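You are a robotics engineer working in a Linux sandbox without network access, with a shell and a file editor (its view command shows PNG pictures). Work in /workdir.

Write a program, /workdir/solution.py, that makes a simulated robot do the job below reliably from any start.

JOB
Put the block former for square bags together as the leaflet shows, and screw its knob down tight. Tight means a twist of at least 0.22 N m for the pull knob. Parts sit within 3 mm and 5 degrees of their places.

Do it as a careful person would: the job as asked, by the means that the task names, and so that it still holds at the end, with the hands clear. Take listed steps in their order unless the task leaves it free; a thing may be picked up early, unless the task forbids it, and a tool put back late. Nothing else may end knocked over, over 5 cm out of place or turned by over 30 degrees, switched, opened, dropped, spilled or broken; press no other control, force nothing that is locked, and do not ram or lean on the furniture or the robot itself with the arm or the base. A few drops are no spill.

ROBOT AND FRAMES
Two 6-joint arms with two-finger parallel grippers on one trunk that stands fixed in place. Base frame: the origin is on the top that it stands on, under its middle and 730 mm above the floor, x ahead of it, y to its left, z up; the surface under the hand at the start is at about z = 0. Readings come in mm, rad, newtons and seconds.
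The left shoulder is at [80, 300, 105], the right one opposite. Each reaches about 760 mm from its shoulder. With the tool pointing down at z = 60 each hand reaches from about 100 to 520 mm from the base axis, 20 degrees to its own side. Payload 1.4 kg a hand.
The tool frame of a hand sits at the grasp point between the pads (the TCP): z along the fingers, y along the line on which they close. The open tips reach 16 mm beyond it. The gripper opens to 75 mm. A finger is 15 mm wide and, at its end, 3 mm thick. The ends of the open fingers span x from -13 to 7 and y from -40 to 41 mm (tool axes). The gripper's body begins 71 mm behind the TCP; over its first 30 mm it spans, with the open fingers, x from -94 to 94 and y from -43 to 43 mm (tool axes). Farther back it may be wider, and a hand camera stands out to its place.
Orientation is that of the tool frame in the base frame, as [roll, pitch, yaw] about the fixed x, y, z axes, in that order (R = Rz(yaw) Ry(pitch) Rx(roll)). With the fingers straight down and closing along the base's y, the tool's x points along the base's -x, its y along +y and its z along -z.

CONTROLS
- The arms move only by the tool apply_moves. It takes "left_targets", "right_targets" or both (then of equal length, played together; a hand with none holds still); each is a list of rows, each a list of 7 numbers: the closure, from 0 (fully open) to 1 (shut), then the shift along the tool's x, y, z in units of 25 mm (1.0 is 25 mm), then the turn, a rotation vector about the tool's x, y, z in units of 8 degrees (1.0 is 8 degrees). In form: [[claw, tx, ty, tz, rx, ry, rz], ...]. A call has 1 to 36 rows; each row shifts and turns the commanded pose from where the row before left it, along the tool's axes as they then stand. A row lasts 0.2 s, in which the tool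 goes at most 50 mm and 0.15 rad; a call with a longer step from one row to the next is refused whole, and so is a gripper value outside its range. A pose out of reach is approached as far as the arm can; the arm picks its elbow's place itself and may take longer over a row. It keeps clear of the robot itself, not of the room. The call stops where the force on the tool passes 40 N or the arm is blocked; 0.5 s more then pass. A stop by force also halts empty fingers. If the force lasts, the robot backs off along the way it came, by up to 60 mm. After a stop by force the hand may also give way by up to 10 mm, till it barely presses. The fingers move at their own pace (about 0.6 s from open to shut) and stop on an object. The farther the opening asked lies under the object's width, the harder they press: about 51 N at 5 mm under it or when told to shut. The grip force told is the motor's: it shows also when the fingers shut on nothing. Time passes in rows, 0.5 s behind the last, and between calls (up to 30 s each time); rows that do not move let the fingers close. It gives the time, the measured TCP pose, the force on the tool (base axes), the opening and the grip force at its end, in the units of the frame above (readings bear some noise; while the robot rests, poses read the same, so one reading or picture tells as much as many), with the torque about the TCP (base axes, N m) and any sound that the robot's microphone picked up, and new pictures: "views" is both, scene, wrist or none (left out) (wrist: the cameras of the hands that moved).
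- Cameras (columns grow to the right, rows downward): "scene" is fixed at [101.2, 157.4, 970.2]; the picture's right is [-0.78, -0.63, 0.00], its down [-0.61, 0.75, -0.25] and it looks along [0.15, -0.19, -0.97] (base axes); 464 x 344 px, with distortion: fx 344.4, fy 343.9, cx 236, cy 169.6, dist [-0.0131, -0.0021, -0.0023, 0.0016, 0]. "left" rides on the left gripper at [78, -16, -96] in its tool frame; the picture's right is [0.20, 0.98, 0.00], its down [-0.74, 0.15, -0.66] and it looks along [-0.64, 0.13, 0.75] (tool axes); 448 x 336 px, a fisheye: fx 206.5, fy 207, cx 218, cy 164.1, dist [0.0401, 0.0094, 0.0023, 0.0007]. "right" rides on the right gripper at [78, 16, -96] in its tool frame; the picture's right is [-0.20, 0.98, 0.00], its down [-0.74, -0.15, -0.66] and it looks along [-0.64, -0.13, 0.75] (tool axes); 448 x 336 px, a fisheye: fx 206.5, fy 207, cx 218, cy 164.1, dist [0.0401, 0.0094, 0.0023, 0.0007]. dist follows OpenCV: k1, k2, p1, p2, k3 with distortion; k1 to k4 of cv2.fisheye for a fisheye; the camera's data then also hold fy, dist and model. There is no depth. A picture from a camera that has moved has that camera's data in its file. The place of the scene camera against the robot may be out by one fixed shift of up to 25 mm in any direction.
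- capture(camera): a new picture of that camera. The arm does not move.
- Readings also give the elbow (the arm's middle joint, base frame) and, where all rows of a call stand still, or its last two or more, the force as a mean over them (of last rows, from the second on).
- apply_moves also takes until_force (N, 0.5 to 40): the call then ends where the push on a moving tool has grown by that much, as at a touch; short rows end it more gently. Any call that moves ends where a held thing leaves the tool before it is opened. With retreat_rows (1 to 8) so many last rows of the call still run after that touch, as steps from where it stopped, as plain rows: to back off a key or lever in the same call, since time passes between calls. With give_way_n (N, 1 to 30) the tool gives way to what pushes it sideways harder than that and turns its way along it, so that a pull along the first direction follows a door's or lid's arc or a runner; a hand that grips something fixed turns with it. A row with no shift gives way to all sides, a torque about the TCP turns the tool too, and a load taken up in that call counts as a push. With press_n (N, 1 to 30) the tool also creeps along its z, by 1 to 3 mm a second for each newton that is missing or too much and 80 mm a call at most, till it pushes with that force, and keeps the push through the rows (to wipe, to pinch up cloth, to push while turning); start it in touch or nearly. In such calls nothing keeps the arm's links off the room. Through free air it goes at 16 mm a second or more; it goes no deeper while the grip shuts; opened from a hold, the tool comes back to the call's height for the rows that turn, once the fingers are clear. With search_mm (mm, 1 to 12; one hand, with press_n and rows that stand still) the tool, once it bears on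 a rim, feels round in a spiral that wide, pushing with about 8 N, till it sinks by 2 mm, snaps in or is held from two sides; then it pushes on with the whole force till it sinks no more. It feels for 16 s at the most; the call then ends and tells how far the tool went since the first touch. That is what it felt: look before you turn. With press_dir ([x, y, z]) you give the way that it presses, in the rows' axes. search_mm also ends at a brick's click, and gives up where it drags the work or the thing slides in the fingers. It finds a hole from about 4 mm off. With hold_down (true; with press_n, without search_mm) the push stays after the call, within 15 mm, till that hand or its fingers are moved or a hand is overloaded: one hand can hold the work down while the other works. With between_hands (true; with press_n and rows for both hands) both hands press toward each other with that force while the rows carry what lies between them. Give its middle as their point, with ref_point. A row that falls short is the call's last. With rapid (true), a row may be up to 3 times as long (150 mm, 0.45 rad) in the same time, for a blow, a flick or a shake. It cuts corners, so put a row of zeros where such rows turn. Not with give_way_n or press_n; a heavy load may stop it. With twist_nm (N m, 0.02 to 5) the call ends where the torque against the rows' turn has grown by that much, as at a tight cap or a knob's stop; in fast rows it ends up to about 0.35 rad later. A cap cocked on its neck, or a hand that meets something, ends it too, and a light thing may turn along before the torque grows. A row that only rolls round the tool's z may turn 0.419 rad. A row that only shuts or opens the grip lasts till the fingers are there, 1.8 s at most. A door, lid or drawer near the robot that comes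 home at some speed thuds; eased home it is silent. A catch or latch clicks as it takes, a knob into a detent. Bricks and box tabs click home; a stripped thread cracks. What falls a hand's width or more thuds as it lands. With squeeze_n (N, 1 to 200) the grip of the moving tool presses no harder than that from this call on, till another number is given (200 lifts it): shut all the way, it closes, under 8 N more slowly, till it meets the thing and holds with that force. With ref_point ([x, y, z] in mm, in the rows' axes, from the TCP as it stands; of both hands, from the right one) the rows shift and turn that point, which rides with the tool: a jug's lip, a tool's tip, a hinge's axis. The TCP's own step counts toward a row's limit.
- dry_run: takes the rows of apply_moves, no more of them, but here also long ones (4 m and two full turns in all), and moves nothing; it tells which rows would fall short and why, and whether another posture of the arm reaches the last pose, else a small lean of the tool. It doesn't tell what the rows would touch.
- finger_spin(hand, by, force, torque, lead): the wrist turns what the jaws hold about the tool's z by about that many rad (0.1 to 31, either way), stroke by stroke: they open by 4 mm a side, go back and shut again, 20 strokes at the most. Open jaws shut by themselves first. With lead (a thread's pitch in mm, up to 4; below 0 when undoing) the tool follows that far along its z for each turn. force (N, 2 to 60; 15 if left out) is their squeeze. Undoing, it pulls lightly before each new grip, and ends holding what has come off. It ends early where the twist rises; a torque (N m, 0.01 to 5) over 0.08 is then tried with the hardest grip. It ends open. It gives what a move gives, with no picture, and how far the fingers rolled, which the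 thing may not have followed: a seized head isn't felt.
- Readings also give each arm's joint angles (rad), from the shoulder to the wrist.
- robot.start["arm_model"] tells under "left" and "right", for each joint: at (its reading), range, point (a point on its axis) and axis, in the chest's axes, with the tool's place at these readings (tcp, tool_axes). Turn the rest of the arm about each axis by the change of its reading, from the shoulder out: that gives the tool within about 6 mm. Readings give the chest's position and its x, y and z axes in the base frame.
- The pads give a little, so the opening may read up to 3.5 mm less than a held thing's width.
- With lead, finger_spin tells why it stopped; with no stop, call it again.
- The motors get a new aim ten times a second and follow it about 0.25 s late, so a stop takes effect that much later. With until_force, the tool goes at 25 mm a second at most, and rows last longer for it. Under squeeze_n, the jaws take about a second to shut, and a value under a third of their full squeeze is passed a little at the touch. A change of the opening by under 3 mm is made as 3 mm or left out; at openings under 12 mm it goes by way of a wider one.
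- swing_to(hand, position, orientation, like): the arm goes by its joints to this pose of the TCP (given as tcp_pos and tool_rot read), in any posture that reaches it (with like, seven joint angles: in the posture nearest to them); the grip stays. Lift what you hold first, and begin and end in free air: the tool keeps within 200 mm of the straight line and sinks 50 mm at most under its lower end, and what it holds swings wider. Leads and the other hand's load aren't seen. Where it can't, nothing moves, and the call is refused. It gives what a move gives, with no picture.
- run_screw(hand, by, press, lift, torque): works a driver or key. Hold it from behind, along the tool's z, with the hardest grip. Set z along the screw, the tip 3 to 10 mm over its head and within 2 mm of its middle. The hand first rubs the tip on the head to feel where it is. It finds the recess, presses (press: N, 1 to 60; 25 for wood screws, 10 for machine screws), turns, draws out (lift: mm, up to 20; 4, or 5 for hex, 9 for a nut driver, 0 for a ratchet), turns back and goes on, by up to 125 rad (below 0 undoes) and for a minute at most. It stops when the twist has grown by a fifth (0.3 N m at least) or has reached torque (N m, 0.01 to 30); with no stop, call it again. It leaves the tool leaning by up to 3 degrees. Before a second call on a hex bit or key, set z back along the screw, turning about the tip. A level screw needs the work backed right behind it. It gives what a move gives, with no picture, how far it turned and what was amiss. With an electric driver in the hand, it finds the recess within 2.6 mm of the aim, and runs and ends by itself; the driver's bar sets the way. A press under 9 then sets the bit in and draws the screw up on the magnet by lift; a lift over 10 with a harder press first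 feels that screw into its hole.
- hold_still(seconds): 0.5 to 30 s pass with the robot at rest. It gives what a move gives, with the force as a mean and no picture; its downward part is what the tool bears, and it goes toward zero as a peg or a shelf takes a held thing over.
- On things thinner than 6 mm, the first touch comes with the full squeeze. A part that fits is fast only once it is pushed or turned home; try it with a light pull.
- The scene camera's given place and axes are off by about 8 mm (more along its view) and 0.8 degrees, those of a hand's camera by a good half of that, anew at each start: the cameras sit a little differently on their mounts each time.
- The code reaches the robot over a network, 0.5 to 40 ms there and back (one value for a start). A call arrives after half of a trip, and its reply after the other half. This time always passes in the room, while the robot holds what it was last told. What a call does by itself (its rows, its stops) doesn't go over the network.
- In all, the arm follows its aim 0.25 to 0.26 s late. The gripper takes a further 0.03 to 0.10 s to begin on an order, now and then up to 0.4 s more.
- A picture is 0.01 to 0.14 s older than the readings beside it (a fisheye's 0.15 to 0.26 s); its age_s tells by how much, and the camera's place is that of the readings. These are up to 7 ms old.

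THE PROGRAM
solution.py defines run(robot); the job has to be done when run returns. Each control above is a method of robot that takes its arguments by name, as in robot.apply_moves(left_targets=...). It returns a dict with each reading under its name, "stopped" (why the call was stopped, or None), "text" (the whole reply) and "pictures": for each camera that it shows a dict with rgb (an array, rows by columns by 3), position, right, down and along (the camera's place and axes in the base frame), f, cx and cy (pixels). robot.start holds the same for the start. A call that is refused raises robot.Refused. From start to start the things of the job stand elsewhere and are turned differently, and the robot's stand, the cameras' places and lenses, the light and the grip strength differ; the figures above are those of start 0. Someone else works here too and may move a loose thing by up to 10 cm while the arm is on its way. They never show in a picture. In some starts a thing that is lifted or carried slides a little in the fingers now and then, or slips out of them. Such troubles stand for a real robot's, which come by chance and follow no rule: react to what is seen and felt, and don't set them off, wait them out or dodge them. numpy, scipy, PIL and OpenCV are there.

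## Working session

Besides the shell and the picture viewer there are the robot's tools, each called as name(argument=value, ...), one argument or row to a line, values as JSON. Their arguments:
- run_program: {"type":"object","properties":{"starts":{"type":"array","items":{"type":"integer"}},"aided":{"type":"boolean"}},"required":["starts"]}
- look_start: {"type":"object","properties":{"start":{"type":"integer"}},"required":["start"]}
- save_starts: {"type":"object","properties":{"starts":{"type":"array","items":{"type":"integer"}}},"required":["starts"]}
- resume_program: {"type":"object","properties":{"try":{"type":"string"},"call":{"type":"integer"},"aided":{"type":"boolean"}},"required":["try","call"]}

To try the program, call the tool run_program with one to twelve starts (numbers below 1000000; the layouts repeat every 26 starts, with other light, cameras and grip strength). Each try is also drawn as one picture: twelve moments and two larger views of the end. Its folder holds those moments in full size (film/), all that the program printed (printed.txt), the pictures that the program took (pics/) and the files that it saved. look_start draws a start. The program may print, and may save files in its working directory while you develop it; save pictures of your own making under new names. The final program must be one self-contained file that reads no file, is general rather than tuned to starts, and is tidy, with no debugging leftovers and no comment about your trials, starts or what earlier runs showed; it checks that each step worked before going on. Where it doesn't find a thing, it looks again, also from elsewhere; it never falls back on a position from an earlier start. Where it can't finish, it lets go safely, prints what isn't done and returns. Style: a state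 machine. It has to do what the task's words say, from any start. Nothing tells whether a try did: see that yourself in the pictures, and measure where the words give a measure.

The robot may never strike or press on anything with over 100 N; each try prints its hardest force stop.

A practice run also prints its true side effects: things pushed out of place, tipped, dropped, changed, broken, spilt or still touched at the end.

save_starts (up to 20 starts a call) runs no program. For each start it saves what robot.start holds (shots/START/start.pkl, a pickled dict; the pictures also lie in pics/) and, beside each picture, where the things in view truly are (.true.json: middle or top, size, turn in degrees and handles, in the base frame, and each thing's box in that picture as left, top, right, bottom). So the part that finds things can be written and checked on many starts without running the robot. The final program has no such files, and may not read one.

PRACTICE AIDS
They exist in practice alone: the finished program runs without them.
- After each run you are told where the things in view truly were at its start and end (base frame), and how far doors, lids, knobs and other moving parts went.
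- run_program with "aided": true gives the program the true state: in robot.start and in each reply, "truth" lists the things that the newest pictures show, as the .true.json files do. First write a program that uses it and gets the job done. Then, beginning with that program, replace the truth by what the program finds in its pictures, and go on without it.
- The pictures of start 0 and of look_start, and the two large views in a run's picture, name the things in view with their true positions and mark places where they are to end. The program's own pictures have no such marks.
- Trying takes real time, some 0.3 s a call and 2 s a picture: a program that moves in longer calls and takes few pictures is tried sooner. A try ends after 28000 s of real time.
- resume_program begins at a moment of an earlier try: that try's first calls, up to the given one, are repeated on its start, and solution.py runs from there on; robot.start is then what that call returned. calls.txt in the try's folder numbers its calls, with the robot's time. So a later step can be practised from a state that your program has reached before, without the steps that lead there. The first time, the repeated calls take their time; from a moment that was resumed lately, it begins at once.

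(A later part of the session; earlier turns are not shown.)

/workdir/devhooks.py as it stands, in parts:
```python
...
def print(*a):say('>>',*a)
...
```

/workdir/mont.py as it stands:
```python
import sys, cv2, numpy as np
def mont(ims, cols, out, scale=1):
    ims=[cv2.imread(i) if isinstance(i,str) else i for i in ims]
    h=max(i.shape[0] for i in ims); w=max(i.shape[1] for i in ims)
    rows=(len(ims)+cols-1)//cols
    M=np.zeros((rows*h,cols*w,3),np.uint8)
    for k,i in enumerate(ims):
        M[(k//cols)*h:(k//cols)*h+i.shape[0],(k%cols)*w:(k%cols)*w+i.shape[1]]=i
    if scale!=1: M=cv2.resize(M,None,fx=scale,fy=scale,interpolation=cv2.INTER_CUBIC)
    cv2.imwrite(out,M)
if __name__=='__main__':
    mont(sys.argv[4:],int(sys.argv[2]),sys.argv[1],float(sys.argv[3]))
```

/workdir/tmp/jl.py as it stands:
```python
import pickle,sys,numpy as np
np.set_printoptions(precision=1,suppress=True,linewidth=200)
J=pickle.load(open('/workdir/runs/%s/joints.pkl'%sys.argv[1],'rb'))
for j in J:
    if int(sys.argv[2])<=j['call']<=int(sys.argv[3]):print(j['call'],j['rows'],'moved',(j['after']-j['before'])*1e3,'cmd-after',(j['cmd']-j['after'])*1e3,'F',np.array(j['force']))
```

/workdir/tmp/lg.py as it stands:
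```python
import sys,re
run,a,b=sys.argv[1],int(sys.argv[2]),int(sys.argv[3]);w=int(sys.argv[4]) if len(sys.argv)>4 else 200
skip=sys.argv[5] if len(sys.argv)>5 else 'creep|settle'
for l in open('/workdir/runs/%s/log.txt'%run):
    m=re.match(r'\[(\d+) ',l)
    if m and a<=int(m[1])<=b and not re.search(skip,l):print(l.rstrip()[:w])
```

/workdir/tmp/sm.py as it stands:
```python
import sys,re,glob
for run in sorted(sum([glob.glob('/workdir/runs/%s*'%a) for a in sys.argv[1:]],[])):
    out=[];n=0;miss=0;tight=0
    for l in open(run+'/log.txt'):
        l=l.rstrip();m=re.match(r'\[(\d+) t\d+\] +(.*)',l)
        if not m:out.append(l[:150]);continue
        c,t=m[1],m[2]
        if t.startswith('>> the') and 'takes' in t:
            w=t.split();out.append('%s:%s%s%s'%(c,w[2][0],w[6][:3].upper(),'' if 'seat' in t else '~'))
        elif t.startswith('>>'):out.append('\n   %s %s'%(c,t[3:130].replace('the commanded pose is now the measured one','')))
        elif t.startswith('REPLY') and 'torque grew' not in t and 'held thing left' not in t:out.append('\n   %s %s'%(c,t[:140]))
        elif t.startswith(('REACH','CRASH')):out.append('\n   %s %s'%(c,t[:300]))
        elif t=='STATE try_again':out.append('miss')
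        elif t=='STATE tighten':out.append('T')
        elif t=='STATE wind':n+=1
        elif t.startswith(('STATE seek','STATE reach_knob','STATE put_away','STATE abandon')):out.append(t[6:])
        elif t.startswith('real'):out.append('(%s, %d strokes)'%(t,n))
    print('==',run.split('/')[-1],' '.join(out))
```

run_program(
  starts=[54,56,57,59,60,61,62,63,65,66,68,70],
  aided=true,
)

```text
start 54: the program ran to its end; ended at 1185 s after 605 calls; force stops 0; side effects: none; picture: runs/028_start54/film.png
truly, at the start (base frame, mm): former sole middle [191.0, 156.0, 63.0], turned -27.0 degrees; core block middle [384.0, 253.0, 50.0], turned 25.0 degrees; filler block middle [411.0, 116.0, 50.0], turned 104.0 degrees; gusset block middle [247.0, 298.0, 50.0], turned -151.0 degrees; filler block middle [228.0, -114.0, 50.0], turned -30.0 degrees; gusset block middle [260.0, -285.0, 50.0], turned -116.0 degrees; cover plate middle [359.0, -178.0, 6.0], turned 63.0 degrees; pull knob middle [473.0, 289.0, 18.0], turned 164.0 degrees; leaflet middle [650.0, 63.0, 133.0], turned -84.0 degrees; banded white bag stack middle [660.0, 610.0, 19.0], turned 2.0 degrees
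truly, at the end (base frame, mm): former sole middle [212.0, 66.0, 63.0], turned -95.0 degrees; core block middle [213.0, 67.0, 56.0], turned -96.0 degrees; filler block middle [209.0, 32.0, 56.0], turned -96.0 degrees; gusset block middle [218.0, 123.0, 56.0], turned 86.0 degrees; filler block middle [216.0, 102.0, 56.0], turned 85.0 degrees; gusset block middle [207.0, 11.0, 56.0], turned -96.0 degrees; cover plate middle [212.0, 66.0, 112.0], turned 84.0 degrees; pull knob middle [212.0, 66.0, 135.0], turned 96.0 degrees

start 56: the program ran to its end; ended at 1070 s after 569 calls; force stops 0; side effects: none; picture: runs/028_start56/film.png
truly, at the start (base frame, mm): former sole middle [307.0, -340.0, 63.0], turned -62.0 degrees; core block middle [557.0, -250.0, 50.0], turned 105.0 degrees; filler block middle [308.0, -59.0, 50.0], turned -49.0 degrees; gusset block middle [279.0, 73.0, 50.0], turned -15.0 degrees; filler block middle [568.0, -370.0, 50.0], turned -119.0 degrees; gusset block middle [371.0, -480.0, 50.0], turned -103.0 degrees; cover plate middle [344.0, -180.0, 6.0], turned -34.0 degrees; pull knob middle [175.0, -6.0, 18.0], turned -175.0 degrees; banded white bag stack middle [247.0, 474.0, 19.0], turned 47.0 degrees; leaflet middle [617.0, 82.0, 133.0], turned -43.0 degrees
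truly, at the end (base frame, mm): former sole middle [184.0, -35.0, 63.0], turned 81.0 degrees; core block middle [184.0, -35.0, 56.0], turned -100.0 degrees; filler block middle [190.0, 0.0, 56.0], turned 81.0 degrees; gusset block middle [174.0, -91.0, 56.0], turned -100.0 degrees; filler block middle [178.0, -69.0, 56.0], turned -100.0 degrees; gusset block middle [194.0, 22.0, 56.0], turned 81.0 degrees; cover plate middle [184.0, -35.0, 112.0], turned 81.0 degrees; pull knob middle [184.0, -35.0, 135.0], turned 108.0 degrees; banded white bag stack middle [247.0, 474.0, 19.0], turned 47.0 degrees

start 57: the program ran to its end; ended at 1041 s after 568 calls; force stops 0; side effects: none; picture: runs/028_start57/film.png
truly, at the start (base frame, mm): former sole middle [394.0, 232.0, 63.0], turned 166.0 degrees; core block middle [512.0, 483.0, 50.0], turned -18.0 degrees; filler block middle [397.0, 457.0, 50.0], turned -154.0 degrees; gusset block middle [309.0, 93.0, 50.0], turned -106.0 degrees; filler block middle [13.0, 136.0, 50.0], turned -71.0 degrees; gusset block middle [215.0, 1.0, 50.0], turned 39.0 degrees; cover plate middle [190.0, 214.0, 6.0], turned 16.0 degrees; pull knob middle [535.0, 240.0, 18.0], turned -104.0 degrees; leaflet middle [538.0, -15.0, 133.0], turned -141.0 degrees
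truly, at the end (base frame, mm): former sole middle [188.0, 15.0, 63.0], turned 88.0 degrees; core block middle [189.0, 15.0, 56.0], turned -92.0 degrees; filler block middle [190.0, 51.0, 56.0], turned 88.0 degrees; gusset block middle [185.0, -41.0, 56.0], turned -93.0 degrees; filler block middle [187.0, -20.0, 56.0], turned -93.0 degrees; gusset block middle [191.0, 73.0, 56.0], turned 87.0 degrees; cover plate middle [188.0, 15.0, 112.0], turned -92.0 degrees; pull knob middle [188.0, 15.0, 135.0], turned 45.0 degrees

start 59: the program ran to its end; ended at 978 s after 537 calls; force stops 0; side effects: none; picture: runs/028_start59/film.png
truly, at the start (base frame, mm): former sole middle [468.0, -24.0, 63.0], turned -80.0 degrees; core block middle [208.0, 310.0, 50.0], turned 36.0 degrees; filler block middle [278.0, 200.0, 50.0], turned -82.0 degrees; gusset block middle [331.0, -170.0, 50.0], turned 162.0 degrees; filler block middle [297.0, -75.0, 50.0], turned 6.0 degrees; gusset block middle [167.0, -16.0, 50.0], turned 28.0 degrees; cover plate middle [236.0, -224.0, 6.0], turned 64.0 degrees; pull knob middle [350.0, 60.0, 18.0], turned 111.0 degrees; banded white bag stack middle [660.0, 510.0, 19.0], turned 2.0 degrees; leaflet middle [636.0, -9.0, 133.0], turned -88.0 degrees
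truly, at the end (base frame, mm): former sole middle [234.0, 78.0, 63.0], turned -71.0 degrees; core block middle [234.0, 78.0, 56.0], turned -70.0 degrees; filler block middle [223.0, 111.0, 56.0], turned 109.0 degrees; gusset block middle [254.0, 25.0, 56.0], turned -70.0 degrees; filler block middle [247.0, 45.0, 56.0], turned -70.0 degrees; gusset block middle [216.0, 131.0, 56.0], turned 109.0 degrees; cover plate middle [234.0, 77.0, 112.0], turned 110.0 degrees; pull knob middle [234.0, 78.0, 135.0], turned -142.0 degrees

start 60: the program ran to its end; ended at 1023 s after 558 calls; force stops 0; side effects: none; picture: runs/028_start60/film.png
truly, at the start (base frame, mm): former sole middle [311.0, 169.0, 63.0], turned 148.0 degrees; core block middle [74.0, 123.0, 50.0], turned -160.0 degrees; filler block middle [405.0, -31.0, 50.0], turned -62.0 degrees; gusset block middle [414.0, 219.0, 50.0], turned -179.0 degrees; filler block middle [266.0, -17.0, 50.0], turned -141.0 degrees; gusset block middle [224.0, -322.0, 50.0], turned 55.0 degrees; cover plate middle [228.0, -205.0, 6.0], turned 19.0 degrees; pull knob middle [478.0, 91.0, 18.0], turned 22.0 degrees; banded white bag stack middle [660.0, 510.0, 19.0], turned 2.0 degrees; leaflet middle [646.0, -29.0, 133.0], turned -91.0 degrees
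truly, at the end (base frame, mm): former sole middle [169.0, -48.0, 63.0], turned 87.0 degrees; core block middle [169.0, -47.0, 56.0], turned -92.0 degrees; filler block middle [168.0, -83.0, 56.0], turned -93.0 degrees; gusset block middle [167.0, -104.0, 56.0], turned -93.0 degrees; filler block middle [170.0, -12.0, 56.0], turned 87.0 degrees; gusset block middle [171.0, 9.0, 56.0], turned 87.0 degrees; cover plate middle [169.0, -47.0, 112.0], turned 88.0 degrees; pull knob middle [169.0, -48.0, 135.0], turned -138.0 degrees

start 61: the program ran to its end; ended at 947 s after 513 calls; force stops 0; side effects: none; picture: runs/028_start61/film.png
truly, at the start (base frame, mm): former sole middle [225.0, -62.0, 63.0], turned -135.0 degrees; core block middle [484.0, -51.0, 50.0], turned 151.0 degrees; filler block middle [467.0, 209.0, 50.0], turned 36.0 degrees; gusset block middle [170.0, -210.0, 50.0], turned 179.0 degrees; filler block middle [276.0, -182.0, 50.0], turned -83.0 degrees; gusset block middle [321.0, -369.0, 50.0], turned 93.0 degrees; cover plate middle [391.0, -184.0, 6.0], turned -55.0 degrees; pull knob middle [381.0, 38.0, 18.0], turned 141.0 degrees; leaflet middle [652.0, -202.0, 133.0], turned -95.0 degrees; banded white bag stack middle [660.0, 410.0, 19.0], turned 2.0 degrees
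truly, at the end (base frame, mm): former sole middle [194.0, -23.0, 63.0], turned -102.0 degrees; core block middle [195.0, -23.0, 56.0], turned 77.0 degrees; filler block middle [202.0, 12.0, 56.0], turned 77.0 degrees; gusset block middle [183.0, -77.0, 56.0], turned -103.0 degrees; filler block middle [187.0, -57.0, 56.0], turned -103.0 degrees; gusset block middle [207.0, 33.0, 56.0], turned 77.0 degrees; cover plate middle [194.0, -23.0, 112.0], turned 77.0 degrees; pull knob middle [194.0, -23.0, 135.0], turned 32.0 degrees

start 62: the program ran to its end; ended at 1237 s after 640 calls; force stops 0; side effects: none; picture: runs/028_start62/film.png
truly, at the start (base frame, mm): former sole middle [253.0, 30.0, 63.0], turned 70.0 degrees; core block middle [190.0, 113.0, 50.0], turned -149.0 degrees; filler block middle [456.0, 280.0, 50.0], turned 11.0 degrees; gusset block middle [104.0, -82.0, 50.0], turned 155.0 degrees; filler block middle [161.0, -125.0, 50.0], turned -6.0 degrees; gusset block middle [45.0, 137.0, 50.0], turned 1.0 degrees; cover plate middle [337.0, -119.0, 6.0], turned -160.0 degrees; pull knob middle [216.0, 384.0, 18.0], turned -173.0 degrees; leaflet middle [462.0, -261.0, 133.0], turned -134.0 degrees
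truly, at the end (base frame, mm): former sole middle [305.0, 32.0, 63.0], turned 80.0 degrees; core block middle [305.0, 32.0, 56.0], turned 80.0 degrees; filler block middle [299.0, -4.0, 56.0], turned -99.0 degrees; gusset block middle [296.0, -25.0, 56.0], turned -99.0 degrees; filler block middle [312.0, 66.0, 56.0], turned 80.0 degrees; gusset block middle [315.0, 88.0, 56.0], turned 81.0 degrees; cover plate middle [305.0, 32.0, 112.0], turned -100.0 degrees; pull knob middle [305.0, 32.0, 135.0], turned 3.0 degrees; leaflet middle [462.0, -261.0, 133.0], turned -134.0 degrees

start 63: the program ran to its end; ended at 1734 s after 924 calls; force stops 0; side effects: none; picture: runs/028_start63/film.png
truly, at the start (base frame, mm): former sole middle [309.0, 120.0, 63.0], turned 24.0 degrees; core block middle [259.0, 245.0, 50.0], turned -177.0 degrees; filler block middle [350.0, 259.0, 50.0], turned -50.0 degrees; gusset block middle [430.0, 12.0, 50.0], turned -45.0 degrees; filler block middle [523.0, -271.0, 50.0], turned -45.0 degrees; gusset block middle [336.0, 19.0, 50.0], turned 10.0 degrees; cover plate middle [146.0, -135.0, 6.0], turned 164.0 degrees; pull knob middle [160.0, 315.0, 18.0], turned 104.0 degrees; leaflet middle [625.0, 25.0, 133.0], turned -88.0 degrees; banded white bag stack middle [660.0, 610.0, 19.0], turned 2.0 degrees
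truly, at the end (base frame, mm): former sole middle [197.0, 40.0, 63.0], turned -98.0 degrees; core block middle [198.0, 40.0, 56.0], turned 81.0 degrees; filler block middle [193.0, 4.0, 56.0], turned -98.0 degrees; gusset block middle [190.0, -17.0, 56.0], turned -99.0 degrees; filler block middle [204.0, 74.0, 56.0], turned 81.0 degrees; gusset block middle [207.0, 95.0, 56.0], turned 81.0 degrees; cover plate middle [197.0, 40.0, 112.0], turned 82.0 degrees; pull knob middle [197.0, 40.0, 135.0], turned -162.0 degrees

start 65: the program ran to its end; ended at 953 s after 523 calls; force stops 0; side effects: none; picture: runs/028_start65/film.png
truly, at the start (base frame, mm): former sole middle [224.0, 202.0, 63.0], turned -9.0 degrees; core block middle [229.0, 64.0, 50.0], turned 8.0 degrees; filler block middle [227.0, -70.0, 50.0], turned 60.0 degrees; gusset block middle [309.0, 352.0, 50.0], turned 0.0 degrees; filler block middle [324.0, 13.0, 50.0], turned -16.0 degrees; gusset block middle [207.0, -225.0, 50.0], turned 83.0 degrees; cover plate middle [396.0, -210.0, 6.0], turned -142.0 degrees; pull knob middle [454.0, 173.0, 18.0], turned 53.0 degrees; leaflet middle [653.0, -45.0, 133.0], turned -93.0 degrees; banded white bag stack middle [660.0, 510.0, 19.0], turned 2.0 degrees
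truly, at the end (base frame, mm): former sole middle [200.0, 71.0, 63.0], turned -94.0 degrees; core block middle [200.0, 70.0, 56.0], turned -95.0 degrees; filler block middle [203.0, 105.0, 56.0], turned 85.0 degrees; gusset block middle [194.0, 14.0, 56.0], turned -95.0 degrees; filler block middle [196.0, 35.0, 56.0], turned -95.0 degrees; gusset block middle [205.0, 126.0, 56.0], turned 85.0 degrees; cover plate middle [200.0, 71.0, 112.0], turned -95.0 degrees; pull knob middle [200.0, 71.0, 135.0], turned -170.0 degrees

start 66: the program ran to its end; ended at 1722 s after 791 calls; force stops 0; side effects: none; picture: runs/028_start66/film.png
truly, at the start (base frame, mm): former sole middle [461.0, 54.0, 63.0], turned 147.0 degrees; core block middle [180.0, 87.0, 50.0], turned -122.0 degrees; filler block middle [319.0, 144.0, 50.0], turned 142.0 degrees; gusset block middle [315.0, 341.0, 50.0], turned -117.0 degrees; filler block middle [201.0, -15.0, 50.0], turned 45.0 degrees; gusset block middle [198.0, -145.0, 50.0], turned 153.0 degrees; cover plate middle [319.0, -147.0, 6.0], turned 43.0 degrees; pull knob middle [531.0, 214.0, 18.0], turned 10.0 degrees; leaflet middle [482.0, -241.0, 133.0], turned -134.0 degrees
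truly, at the end (base frame, mm): former sole middle [207.0, 79.0, 25.0], turned 70.0 degrees; core block middle [213.0, 77.0, 25.0], turned -110.0 degrees; filler block middle [202.0, 44.0, 25.0], turned -110.0 degrees; gusset block middle [232.0, 130.0, 28.0], turned 70.0 degrees; filler block middle [225.0, 110.0, 26.0], turned 70.0 degrees; gusset block middle [194.0, 24.0, 26.0], turned -110.0 degrees; cover plate middle [161.0, 95.0, 25.0], turned 70.0 degrees; pull knob middle [138.0, 103.0, 25.0], turned 69.0 degrees; leaflet middle [482.0, -241.0, 133.0], turned -134.0 degrees

start 68: the program ran to its end; ended at 1062 s after 583 calls; force stops 0; side effects: none; picture: runs/028_start68/film.png
truly, at the start (base frame, mm): former sole middle [545.0, 316.0, 63.0], turned 36.0 degrees; core block middle [485.0, 432.0, 50.0], turned 74.0 degrees; filler block middle [281.0, 232.0, 50.0], turned 32.0 degrees; gusset block middle [398.0, 287.0, 50.0], turned 102.0 degrees; filler block middle [364.0, -24.0, 50.0], turned 107.0 degrees; gusset block middle [275.0, 112.0, 50.0], turned 80.0 degrees; cover plate middle [111.0, -159.0, 6.0], turned -64.0 degrees; pull knob middle [470.0, -27.0, 18.0], turned -45.0 degrees; leaflet middle [597.0, -132.0, 133.0], turned -133.0 degrees
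truly, at the end (base frame, mm): former sole middle [199.0, -22.0, 63.0], turned -91.0 degrees; core block middle [200.0, -22.0, 56.0], turned -92.0 degrees; filler block middle [199.0, -57.0, 56.0], turned -92.0 degrees; gusset block middle [199.0, -79.0, 56.0], turned -92.0 degrees; filler block middle [201.0, 13.0, 56.0], turned 88.0 degrees; gusset block middle [201.0, 35.0, 56.0], turned 89.0 degrees; cover plate middle [199.0, -22.0, 112.0], turned -92.0 degrees; pull knob middle [199.0, -22.0, 135.0], turned 101.0 degrees

start 70: the program ran to its end; ended at 1197 s after 650 calls; force stops 0; side effects: none; picture: runs/028_start70/film.png
truly, at the start (base frame, mm): former sole middle [185.0, 40.0, 63.0], turned -103.0 degrees; core block middle [283.0, 173.0, 50.0], turned 82.0 degrees; filler block middle [436.0, 235.0, 50.0], turned -133.0 degrees; gusset block middle [299.0, 351.0, 50.0], turned 158.0 degrees; filler block middle [303.0, 82.0, 50.0], turned -48.0 degrees; gusset block middle [437.0, 89.0, 50.0], turned -19.0 degrees; cover plate middle [406.0, -38.0, 6.0], turned 102.0 degrees; pull knob middle [170.0, 268.0, 18.0], turned 98.0 degrees; leaflet middle [636.0, 202.0, 133.0], turned -97.0 degrees
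truly, at the end (base frame, mm): former sole middle [212.0, -64.0, 63.0], turned -83.0 degrees; core block middle [213.0, -65.0, 56.0], turned 97.0 degrees; filler block middle [209.0, -30.0, 56.0], turned 97.0 degrees; gusset block middle [206.0, -9.0, 56.0], turned 97.0 degrees; filler block middle [218.0, -100.0, 56.0], turned -82.0 degrees; gusset block middle [221.0, -123.0, 56.0], turned -82.0 degrees; cover plate middle [213.0, -64.0, 112.0], turned 97.0 degrees; pull knob middle [212.0, -64.0, 135.0], turned 22.0 degrees
```

```bash
cd /workdir; python3 tmp/sm.py 028 | cut -c1-330
```

```text
== 028_start54 39:lSOL 63:lCOR 
   78 bring: the left arm stopped: stopped in row 7 (left hand): the held thing left the tool; the commanded pose is now the measured 
   80 the core has slipped out of the hand 85:lCOR~ 109:lCOR 152:lFIL 
   167 bring: the left arm stopped: stopped in row 4 (left hand): the held thing left the tool; the commanded pose is now the measured 
   169 the filler has slipped out of the hand 174:rFIL 227:rFIL~ 
   240 grasp: the right arm stopped: stopped in row 4 (right hand): the held thing left the tool; the commanded pose is now the measur 
   242 the filler has slipped out of the hand 247:lFIL~ 272:rFIL 322:rGUS 363:lGUS 415:rCOV 453:lKNO T 
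   605 The former is put together, and its knob is tight with 0.46 N m. (real 1638 s cpu 183, 13 strokes)
== 028_start56 39:lKNO~ 63:rSOL 88:rCOR~ 112:rCOR 158:rFIL 208:rFIL 269:rGUS 314:lGUS 363:rCOV 398:rKNO T 
   569 The former is put together, and its knob is tight with 0.51 N m. (real 1425 s cpu 100, 14 strokes)
== 028_start57 35:rGUS~ 59:lSOL 84:lCOR 143:lFIL miss 201:lFIL 252:rGUS 301:rGUS miss 383:lCOV 418:lKNO T 
   568 The former is put together, and its knob is tight with 0.48 N m. (real 1415 s cpu 96, 14 strokes)
== 028_start59 39:rSOL 63:lCOR miss 125:lFIL 169:lFIL~ 193:lFIL 237:lGUS 279:rGUS 331:rCOV 372:lKNO T 
   537 The former is put together, and its knob is tight with 0.43 N m. (real 1381 s cpu 113, 14 strokes)
== 028_start60 39:lSOL 63:lCOR 108:lFIL 156:lFIL 201:rGUS 247:lGUS~ 272:rGUS miss 336:rCOV 372:lKNO T 
   558 The former is put together, and its knob is tight with 0.52 N m. (real 1405 s cpu 111, 17 strokes)
== 028_start61 39:lSOL 63:lCOR 111:rFIL 163:lFIL~ 188:rFIL 233:rGUS 275:rGUS 325:rCOV 361:rKNO T 
   513 The former is put together, and its knob is tight with 0.46 N m. (real 1305 s cpu 108, 14 strokes)
== 028_start62 37:lSOL 61:lCOR 
   76 bring: the left arm stopped: stopped in row 5 (left hand): the held thing left the tool; the commanded pose is now the measured 
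   78 the core has slipped out of the hand 85:lCOR~ 109:lCOR 163:lFIL miss miss miss 253:rFIL miss 323:lGUS 365:rGUS~ 391:lGUS 436:rCOV 476:lKNO T 
   640 The former is put together, and its knob is tight with 0.53 N m. (real 1682 s cpu 176, 13 strokes)
== 028_start63 37:lSOL 
   40 approach: the sole is not seen where it should be 47:lSOL 71:lCOR 115:lFIL 
   130 bring: the left arm stopped: stopped in row 6 (left hand): the held thing left the tool; the commanded pose is now the measured 
   132 the filler has slipped out of the hand 140:rFIL 
   154 grasp: the filler is not seen in the hand put_away 166:rFIL miss miss miss 302:lFIL~ 327:lFIL 368:lGUS 409:rGUS miss miss 599:rCOV 640:lKNO~ 
   655 grasp: the knob is not seen in the hand put_away 667:lKNO miss miss miss miss T 
   924 The former is put together, and its knob is tight with 0.45 N m. (real 2319 s cpu 234, 13 strokes)
== 028_start65 37:lCOR~ 61:lSOL 85:lCOR 127:lFIL 170:lFIL 225:lGUS miss 279:lGUS 329:rCOV 364:lKNO T 
   523 The former is put together, and its knob is tight with 0.47 N m. (real 1315 s cpu 97, 14 strokes)
== 028_start66 39:lCOV~ 64:lSOL 
   67 approach: the sole is not seen where it should be 74:lSOL 
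   77 approach: the sole is not seen where it should be 82:rSOL 107:lCOR 
   126 bring: the former is not seen where it should be put_away 138:rCOR 196:lFIL 239:lFIL~ 263:rFIL 308:lGUS 356:lGUS~ 380:rGUS 430:lCOV 479:lKNO miss 
   546 wind: a pose is out of reach for the left arm reach_knob T 
   676 tighten: the jaws did not shut on the knob seek seek seek 
   790 a knob is nowhere to be found 
   791 Not done: the knob is not in place; the knob is not screwed down tight (real 2077 s cpu 267, 15 strokes)
== 028_start68 39:lSOL 63:lCOR miss 143:lFIL 191:lFIL 240:lGUS 285:lGUS 340:rCOV~ 365:rCOV 403:lKNO 
   420 bring: the knob is not seen in the hand put_away 432:rKNO T 
   583 The former is put together, and its knob is tight with 0.46 N m. (real 1392 s cpu 100, 13 strokes)
== 028_start70 39:lSOL 63:lCOR miss 127:lFIL 169:lFIL miss miss miss miss miss 299:lGUS miss 369:lGUS 419:rCOV 455:lKNO~ 480:lKNO T 
   650 The former is put together, and its knob is tight with 0.47 N m. (real 1635 s cpu 114, 14 strokes)
```

```bash
cd /workdir; python3 tmp/lg.py 028_start66 500 690 170 'settle miss|STATE|creep' | sed -e 's/the commanded pose is now the measured one//' | head -60; python3 tmp/jl.py 028_start66 655 677
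```

```text
[507 t997] look 105 l kno* s0.63 c0.60 u1, cov= s0.75 c0.95 u2, gus= s0.67 c0.82 u0, fil= FAIL s0.15 c-0.00 u6, cor= FAIL s0.52 c0.44 u0, sol= FAIL s0.00 c-2.85 u0, fil= 
[512 t1007] look 106 l kno* s0.62 c0.61 u1, cov= s0.76 c0.95 u1, gus= s0.66 c0.78 u0, fil= FAIL s0.17 c-0.09 u2, cor= FAIL s0.49 c0.38 u0, sol= FAIL s0.00 c-2.91 u0, fil=
[515 t1013] look 107 l kno* s0.62 c0.61 u0, cov= s0.84 c0.95 u0, gus= s0.63 c0.79 u0, fil= FAIL s0.22 c0.01 u7, cor= FAIL s0.46 c0.38 u2, sol= FAIL s0.00 c-2.40 u0, fil= 
[524 t1027] look 108 l kno* s0.66 c0.74 u3, cov= s0.95 c0.98 u1, fil= FAIL s0.00 c-4.43 u0, cor= FAIL s0.00 c-42.67 u0, sol= FAIL s0.00 c-47.33 u0, fil= FAIL s0.00 c-3.49
[526 t1029] look 109 l kno* s0.67 c0.69 u1, cov= s0.94 c0.99 u1, fil= FAIL s0.00 c-5.15 u0, cor= FAIL s0.00 c-51.01 u0, sol= FAIL s0.00 c-62.23 u0, fil= FAIL s0.00 c-8.29
[535 t1046] look 110 l kno* s0.64 c0.66 u1, cov= s0.88 c0.95 u2, gus= s0.60 c0.79 u1, fil= FAIL s0.00 c-0.62 u0, cor= FAIL s0.00 c0.17 u0, sol= FAIL s0.00 c-5.05 u0, fil=
[537 t1050] look 111 l kno* s0.64 c0.64 u0, cov= s0.91 c0.95 u2, gus= FAIL s0.45 c0.72 u1, fil= FAIL s0.00 c-12.09 u0, cor= FAIL s0.00 c-3.02 u0, sol= FAIL s0.00 c-4.48 u
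[546 t1063] >> wind: a pose is out of reach for the left arm
[546 t1063]   wound 20 twist 0.00
[551 t1073] look 112 l kno= s0.87 c0.69 u4, cov= s0.90 c0.97 u12, gus= s0.76 c0.92 u1, fil= s0.78 c0.76 u1, cor= s0.76 c0.85 u0, sol= FAIL s0.25 c-0.22 u1, fil= s0.81 c0.
[555 t1084] look 113 r kno= s0.91 c0.76 u0, cov= s0.96 c0.98 u1, gus= FAIL s0.54 c0.86 u0, fil= s0.93 c0.62 u0, cor= s0.91 c0.89 u0, sol= FAIL s0.42 c-0.85 u0, fil= s0.87
[561 t1095] look 114 r kno= s0.85 c0.72 u1, cov= s0.90 c0.83 u1, gus= s0.84 c0.30 u1, fil= FAIL s0.48 c-0.17 u0, cor= FAIL s0.62 c0.21 u0, sol= FAIL s0.00 c-5.40 u0, fil=
[567 t1108]   wound 164 twist 0.00
[569 t1115] look 115 r kno= s0.84 c0.73 u1, cov= s0.91 c0.82 u0, gus= s0.84 c0.35 u0, fil= FAIL s0.44 c-0.17 u0, cor= FAIL s0.63 c0.26 u0, sol= FAIL s0.00 c-5.36 u0, fil=
[575 t1127]   wound 308 twist 0.00
[577 t1134] look 116 r kno= s0.85 c0.71 u1, cov= s0.90 c0.84 u0, gus= FAIL s0.76 c0.26 u0, fil= FAIL s0.52 c-0.16 u0, cor= FAIL s0.70 c0.24 u0, sol= FAIL s0.00 c-8.20 u0,
[583 t1147]   wound 451 twist 0.00
[585 t1154] look 117 r kno= s0.77 c0.72 u0, cov= s0.91 c0.82 u1, gus= s0.85 c0.32 u1, fil= FAIL s0.44 c-0.15 u0, cor= FAIL s0.65 c0.21 u0, sol= FAIL s0.00 c-5.51 u0, fil=
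[591 t1166]   wound 595 twist 0.00
[593 t1173] look 118 r kno= s0.85 c0.71 u0, cov= s0.92 c0.81 u0, gus= s0.78 c0.39 u0, fil= FAIL s0.38 c-0.14 u0, cor= FAIL s0.66 c0.26 u0, sol= FAIL s0.00 c-4.90 u0, fil=
[599 t1186]   wound 739 twist 0.00
[601 t1192] look 119 r kno= s0.84 c0.71 u0, cov= s0.95 c0.82 u0, gus= s0.81 c0.32 u0, fil= FAIL s0.47 c-0.15 u0, cor= FAIL s0.61 c0.17 u0, sol= FAIL s0.00 c-6.05 u0, fil=
[608 t1208]   wound 882 twist 0.00
[610 t1214] look 120 r kno= s0.83 c0.72 u1, cov= s0.91 c0.80 u0, gus= s0.84 c0.40 u0, fil= FAIL s0.45 c-0.12 u0, cor= FAIL s0.67 c0.24 u0, sol= FAIL s0.00 c-5.63 u0, fil=
[616 t1227]   wound 1026 twist 0.00
[618 t1234] look 121 r kno= s0.85 c0.70 u1, cov= s0.94 c0.81 u1, gus= s0.84 c0.34 u1, fil= FAIL s0.00 c-0.86 u0, cor= FAIL s0.61 c0.19 u0, sol= FAIL s0.00 c-6.50 u0, fil=
[624 t1247]   wound 1170 twist 0.00
[626 t1253] look 122 r kno= s0.82 c0.70 u0, cov= s0.94 c0.80 u0, gus= FAIL s0.41 c0.27 u0, fil= FAIL s0.00 c-0.54 u0, cor= FAIL s0.71 c0.24 u0, sol= FAIL s0.00 c-6.15 u0,
[632 t1266]   wound 1314 twist 0.00
[634 t1273] look 123 r kno= s0.83 c0.70 u1, cov= s0.93 c0.80 u0, gus= s0.89 c0.33 u1, fil= FAIL s0.00 c-0.72 u0, cor= FAIL s0.62 c0.22 u0, sol= FAIL s0.00 c-4.87 u0, fil=
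[640 t1285]   wound 1452 twist 0.00
[642 t1292] look 124 r kno= s0.84 c0.70 u1, cov= s0.93 c0.80 u1, gus= FAIL s0.84 c0.24 u0, fil= FAIL s0.45 c-0.13 u1, cor= FAIL s0.72 c0.25 u0, sol= FAIL s0.00 c-5.46 u0,
[648 t1305]   wound 1590 twist 0.00
[650 t1312] look 125 r kno= s0.82 c0.70 u1, cov= s0.94 c0.80 u1, gus= FAIL s0.44 c0.03 u2, fil= FAIL s0.59 c-0.12 u1, cor= s0.73 c0.32 u0, sol= FAIL s0.00 c-6.11 u0, fil=
[656 t1324]   wound 1728 twist 0.00
[658 t1331] look 126 r kno= s0.84 c0.70 u1, cov= s0.94 c0.80 u1, gus= s0.72 c0.42 u1, fil= FAIL s0.47 c-0.11 u0, cor= FAIL s0.69 c0.27 u0, sol= FAIL s0.00 c-4.99 u0, fil=
[665 t1347]   wound 1864 twist 0.00
[667 t1354] look 127 r kno= s0.85 c0.68 u12, cov= FAIL s0.37 c0.78 u8, gus= FAIL s0.40 c0.14 u2, fil= FAIL s0.21 c0.07 u1, cor= s0.59 c0.52 u1, sol= FAIL s0.00 c-0.65 u0,
[672 t1362]   wound 1879 twist 0.00
[674 t1366]   FIND_FORMER True [ 34.1   -9.59  -0.02  -0.04  -0.02 -12.34]
[674 t1366] look 128 r kno= s0.87 c0.64 u9, cov= FAIL s0.19 c0.86 u6, gus= FAIL s0.16 c0.20 u5, fil= FAIL s0.00 c-0.51 u0, cor= FAIL s0.00 c-17.27 u0, sol= FAIL s0.00 c-0
[676 t1371] >> tighten: the jaws did not shut on the knob
[676 t1371]   MISFIT ccor[0.3, -0.0, 0.9] sfil[0.3, -0.3, 0.9] ffil[0.9, 0.1, 0.9] sgus[0.5, -0.7, 0.9] fgus[1.4, 0.1, 1.2] ccov[1.0, -0.3, 0.6] kkno[1.8, 0.7, 4.5] | TRU
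[676 t1371]   wound 1879 twist 0.00
[681 t1379] look 129 r kno= FAIL s0.20 c-0.25 u19, cov= s0.60 c0.39 u6, gus= FAIL s0.39 c-0.29 u1, fil= FAIL s0.79 c-0.34 u8, cor= FAIL s0.85 c-0.10 u5, sol= FAIL s0.53 c
[683 t1382] look 130 r kno= FAIL s0.15 c-0.28 u11, cov= FAIL s0.52 c0.42 u1, gus= FAIL s0.16 c-0.16 u3, fil= FAIL s0.89 c-0.33 u8, cor= s0.89 c-0.04 u5, sol= s0.80 c-1.08
[685 t1385] look 131 r kno= FAIL s0.18 c0.01 u9, cov= s0.55 c0.42 u4, gus= FAIL s0.31 c-0.30 u1, fil= FAIL s0.00 c-2.65 u0, cor= FAIL s0.00 c-35.69 u0, sol= FAIL s0.00 c-
[688 t1395] look 132 l kno= FAIL s0.43 c0.67 u35, cov= FAIL s0.37 c0.67 u2, gus= FAIL s0.13 c-0.25 u8, cor= s0.72 c0.67 u15, sol= FAIL s0.02 c-5.85 u0, fil= FAIL s0.00 c-
[688 t1395]   FORGET knob [281. -35. 137.] knob
[690 t1398] look 133 l gus= FAIL s0.30 c0.61 u3, cov= s0.58 c0.65 u0, fil= FAIL s0.56 c0.04 u3, cor= FAIL s0.88 c-0.05 u0, sol= FAIL s0.05 c-0.54 u1, fil= FAIL s0.00 c-0.
655 3 moved [-4.  -3.3 -3.7  1.  -1.9  1.6] cmd-after [ 2.1 -2.3  0.3 -1.   2.8 -3.6] F [-0.7 -1.3 -0.3]
656 2 moved [ 0.9 -0.5  0.4 -0.3  2.   0.6] cmd-after [ 1.2 -1.7 -0.1 -0.7  0.8 -4.2] F [ 0.2 -1.  -0.2]
657 27 moved [   -3.9    -2.6   -19.9     7.5  -486.4 -2388.7] cmd-after [ -6.4  13.4  -5.9   3.2 -11.6 -12.1] F [-5.8 -4.4 -4.5]
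658 1 moved [-0.1  0.2 -0.3 -0.1 -0.1 -3. ] cmd-after [ -6.3  13.2  -5.6   3.3 -11.5  -9.1] F [-5.6 -4.9 -4.1]
659 8 moved [ -5.1  -8.4  28.  -20.7   2.6   0. ] cmd-after [  3.6 -23.3  10.4  -7.4   7.   -5.6] F [6.5 4.7 3.8]
660 8 moved [  3.1  13.5 -15.6  11.4  -6.   -1.3] cmd-after [  3.3 -33.3  23.3 -16.2   8.9  -2.6] F [3.9 4.8 1.9]
661 2 moved [-0.5 -3.2  4.7 -0.  -0.6  1.1] cmd-after [  3.7 -30.1  18.6 -16.2   9.5  -3.7] F [5.3 5.8 3.1]
662 4 moved [  0.5 -28.4  48.3 -75.8  25.4 215.9] cmd-after [ 0.1 28.  55.8  6.2 15.6 10.8] F [ 4.2  4.8 12.9]
663 22 moved [  19.8   35.5  -47.3   83.4  462.6 2165.8] cmd-after [-5.2 61.4 30.2 14.8 40.9 25.2] F [-1.4 -2.1 10.3]
664 3 moved [ 0.3 -1.7 -5.   1.9 -1.7 -0.8] cmd-after [-0.9 -7.2  6.6 -5.   1.5 -1.2] F [-0.8 -0.1  0.1]
665 2 moved [ 1.2 -0.2  0.3 -0.4  1.   0. ] cmd-after [-2.1 -7.   6.3 -4.6  0.5 -1.3] F [-1.  -0.7 -0.3]
666 27 moved [  -18.9    -6.3   -11.4    -3.6  -482.7 -2377.4] cmd-after [ -4.   10.8  -4.4   2.3 -11.5  -8.4] F [-5.8 -5.1 -4.7]
667 1 moved [-0.3 -0.6  0.5  0.1 -0.4 -6.9] cmd-after [ -3.7  11.4  -4.8   2.2 -11.1  -1.5] F [-5.4 -5.4 -4.7]
668 8 moved [ 16.3 -20.4  49.9 -37.7   2.4  41.6] cmd-after [  6.3 -25.4   8.1  -5.8  11.6  14.7] F [5.2 5.4 2.6]
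669 2 moved [ 0.8 -1.3  2.5 -0.5  0.9  2.5] cmd-after [  5.4 -24.1   5.6  -5.3  10.7  12.3] F [ 1.8  1.3 -0.4]
670 4 moved [ 10.5  -5.8  15.2 -40.   19.1 176.8] cmd-after [-6.2 29.8 46.9  2.1 25.5 60. ] F [ 2.9  1.8 12. ]
671 3 moved [ 2.8 -1.2 -2.5  0.5 -1.5 -0.3] cmd-after [-2.  -3.8 -3.5  1.6  2.6  2.8] F [-4.1 -3.7  0.2]
672 2 moved [ 0.7 -1.8  2.2 -2.6  0.3  0.2] cmd-after [-2.6 -2.  -5.7  4.2  2.3  2.6] F [-3.7 -3.1 -3.9]
673 14 moved [  -4.   -19.6   24.2 -103.7  127.1  569.5] cmd-after [ -2.8 -26.3  12.8  -6.8   9.3  12.6] F [4.9 5.5 3.1]
674 1 moved [ 0.2 -0.3  0.8 -0.5  0.1  0.2] cmd-after [ -3.  -25.9  12.   -6.3   9.2  12.4] F [3.6 3.5 2.6]
675 13 moved [ -23.9 -150.1  179.   -51.9   48.7  193.4] cmd-after [  6.6 -23.3  15.7 -11.4  12.3  14.2] F [4.4 2.8 2.5]
676 2 moved [ 5.6 -6.   2.1  1.4  2.5  5.5] cmd-after [  0.9 -17.3  13.5 -12.8   9.8   8.7] F [3.7 4.1 3.1]
677 2 moved [ 1.4  0.3  0.8 -1.1 -0.2 -0.6] cmd-after [-0.4 -4.2 -3.   0.4  1.6  2.8] F [-0.4 -2.2 -2.2]
```

```bash
cd /workdir; export OMP_NUM_THREADS=1; R=runs/028_start66; python3 mont.py tmp/m.jpg 3 0.65 $R/dbg_125.jpg $R/dbg_126.jpg $R/dbg_127.jpg $R/dbg_128.jpg $R/dbg_129.jpg $R/dbg_112.jpg; python3 - <<'EOF'
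import pickle
for n in range(113,130):
    d=pickle.load(open('runs/028_start66/look_%03d.pkl'%n,'rb'))
    print(n,[(t['name'][:6],[round(c) for c in t['centre']],t['yaw'],t['tilt']) for t in d['truth'] if t['name'] in('pull knob','cover plate','former sole')])
EOF
python3 tmp/lg.py 028_start66 657 676 200 'look'
```

```text
113 [('former', [310, -17, 63], 91.0, 0), ('cover ', [310, -18, 112], 91.0, 0), ('pull k', [310, -17, 142], -145.0, 0)]
114 [('former', [310, -17, 63], 91.0, 0), ('cover ', [310, -18, 112], 91.0, 0), ('pull k', [310, -17, 142], -145.0, 0)]
115 [('former', [309, -17, 63], 91.0, 0), ('cover ', [309, -17, 112], 91.0, 0), ('pull k', [309, -17, 141], 70.0, 0)]
116 [('former', [309, -17, 63], 91.0, 0), ('cover ', [310, -17, 112], 91.0, 0), ('pull k', [309, -17, 141], -73.0, 0)]
117 [('former', [309, -17, 63], 90.0, 0), ('cover ', [309, -17, 112], 91.0, 0), ('pull k', [309, -17, 140], 143.0, 0)]
118 [('former', [309, -17, 63], 90.0, 0), ('cover ', [309, -17, 112], 90.0, 0), ('pull k', [309, -17, 140], -1.0, 0)]
119 [('former', [309, -17, 63], 90.0, 0), ('cover ', [309, -17, 112], 90.0, 0), ('pull k', [309, -17, 139], -146.0, 0)]
120 [('former', [310, -17, 63], 89.0, 0), ('cover ', [310, -17, 112], 89.0, 0), ('pull k', [310, -17, 139], 71.0, 0)]
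121 [('former', [310, -17, 63], 89.0, 0), ('cover ', [310, -17, 112], 89.0, 0), ('pull k', [310, -17, 138], -73.0, 0)]
122 [('former', [310, -17, 63], 89.0, 0), ('cover ', [310, -17, 112], 89.0, 0), ('pull k', [310, -17, 138], 143.0, 0)]
123 [('former', [310, -17, 63], 89.0, 0), ('cover ', [310, -17, 112], 89.0, 0), ('pull k', [310, -17, 137], -1.0, 0)]
124 [('former', [310, -16, 63], 89.0, 0), ('cover ', [310, -17, 112], 89.0, 0), ('pull k', [310, -16, 137], -140.0, 0)]
125 [('former', [310, -16, 63], 88.0, 0), ('cover ', [310, -16, 112], 88.0, 0), ('pull k', [310, -16, 136], 81.0, 0)]
126 [('former', [310, -16, 63], 88.0, 0), ('cover ', [310, -16, 112], 88.0, 0), ('pull k', [310, -16, 136], -56.0, 0)]
127 [('former', [303, -12, 63], 81.0, 0), ('cover ', [303, -12, 112], 81.0, 0), ('pull k', [303, -12, 135], 167.0, 0)]
128 [('former', [297, -7, 63], 75.0, 0), ('cover ', [297, -7, 112], 75.0, 0), ('pull k', [297, -7, 135], 158.0, 0)]
129 [('former', [298, -7, 63], 74.0, 0), ('cover ', [298, -7, 112], 74.0, 0), ('pull k', [298, -7, 135], 158.0, 0)]
[660 t1336]   settle miss 1.2 1.4,-1.1,0.5 0.5,1.1,-0.3
[665 t1347]   wound 1864 twist 0.00
[665 t1347] STATE wind
[668 t1356]   settle miss 1.0 0.3,-1,-1.1
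[672 t1362]   wound 1879 twist 0.00
[672 t1362] STATE tighten
[674 t1366]   FIND_FORMER True [ 34.1   -9.59  -0.02  -0.04  -0.02 -12.34]
[675 t1370]   settle miss 1.3 0.1,0.2,2.6
[676 t1371] >> tighten: the jaws did not shut on the knob
[676 t1371]   MISFIT ccor[0.3, -0.0, 0.9] sfil[0.3, -0.3, 0.9] ffil[0.9, 0.1, 0.9] sgus[0.5, -0.7, 0.9] fgus[1.4, 0.1, 1.2] ccov[1.0, -0.3, 0.6] kkno[1.8, 0.7, 4.5] | TRUE gus(-56,-0,56|0) fil(-35,-1,
[676 t1371]   wound 1879 twist 0.00
[676 t1371] STATE recover
```

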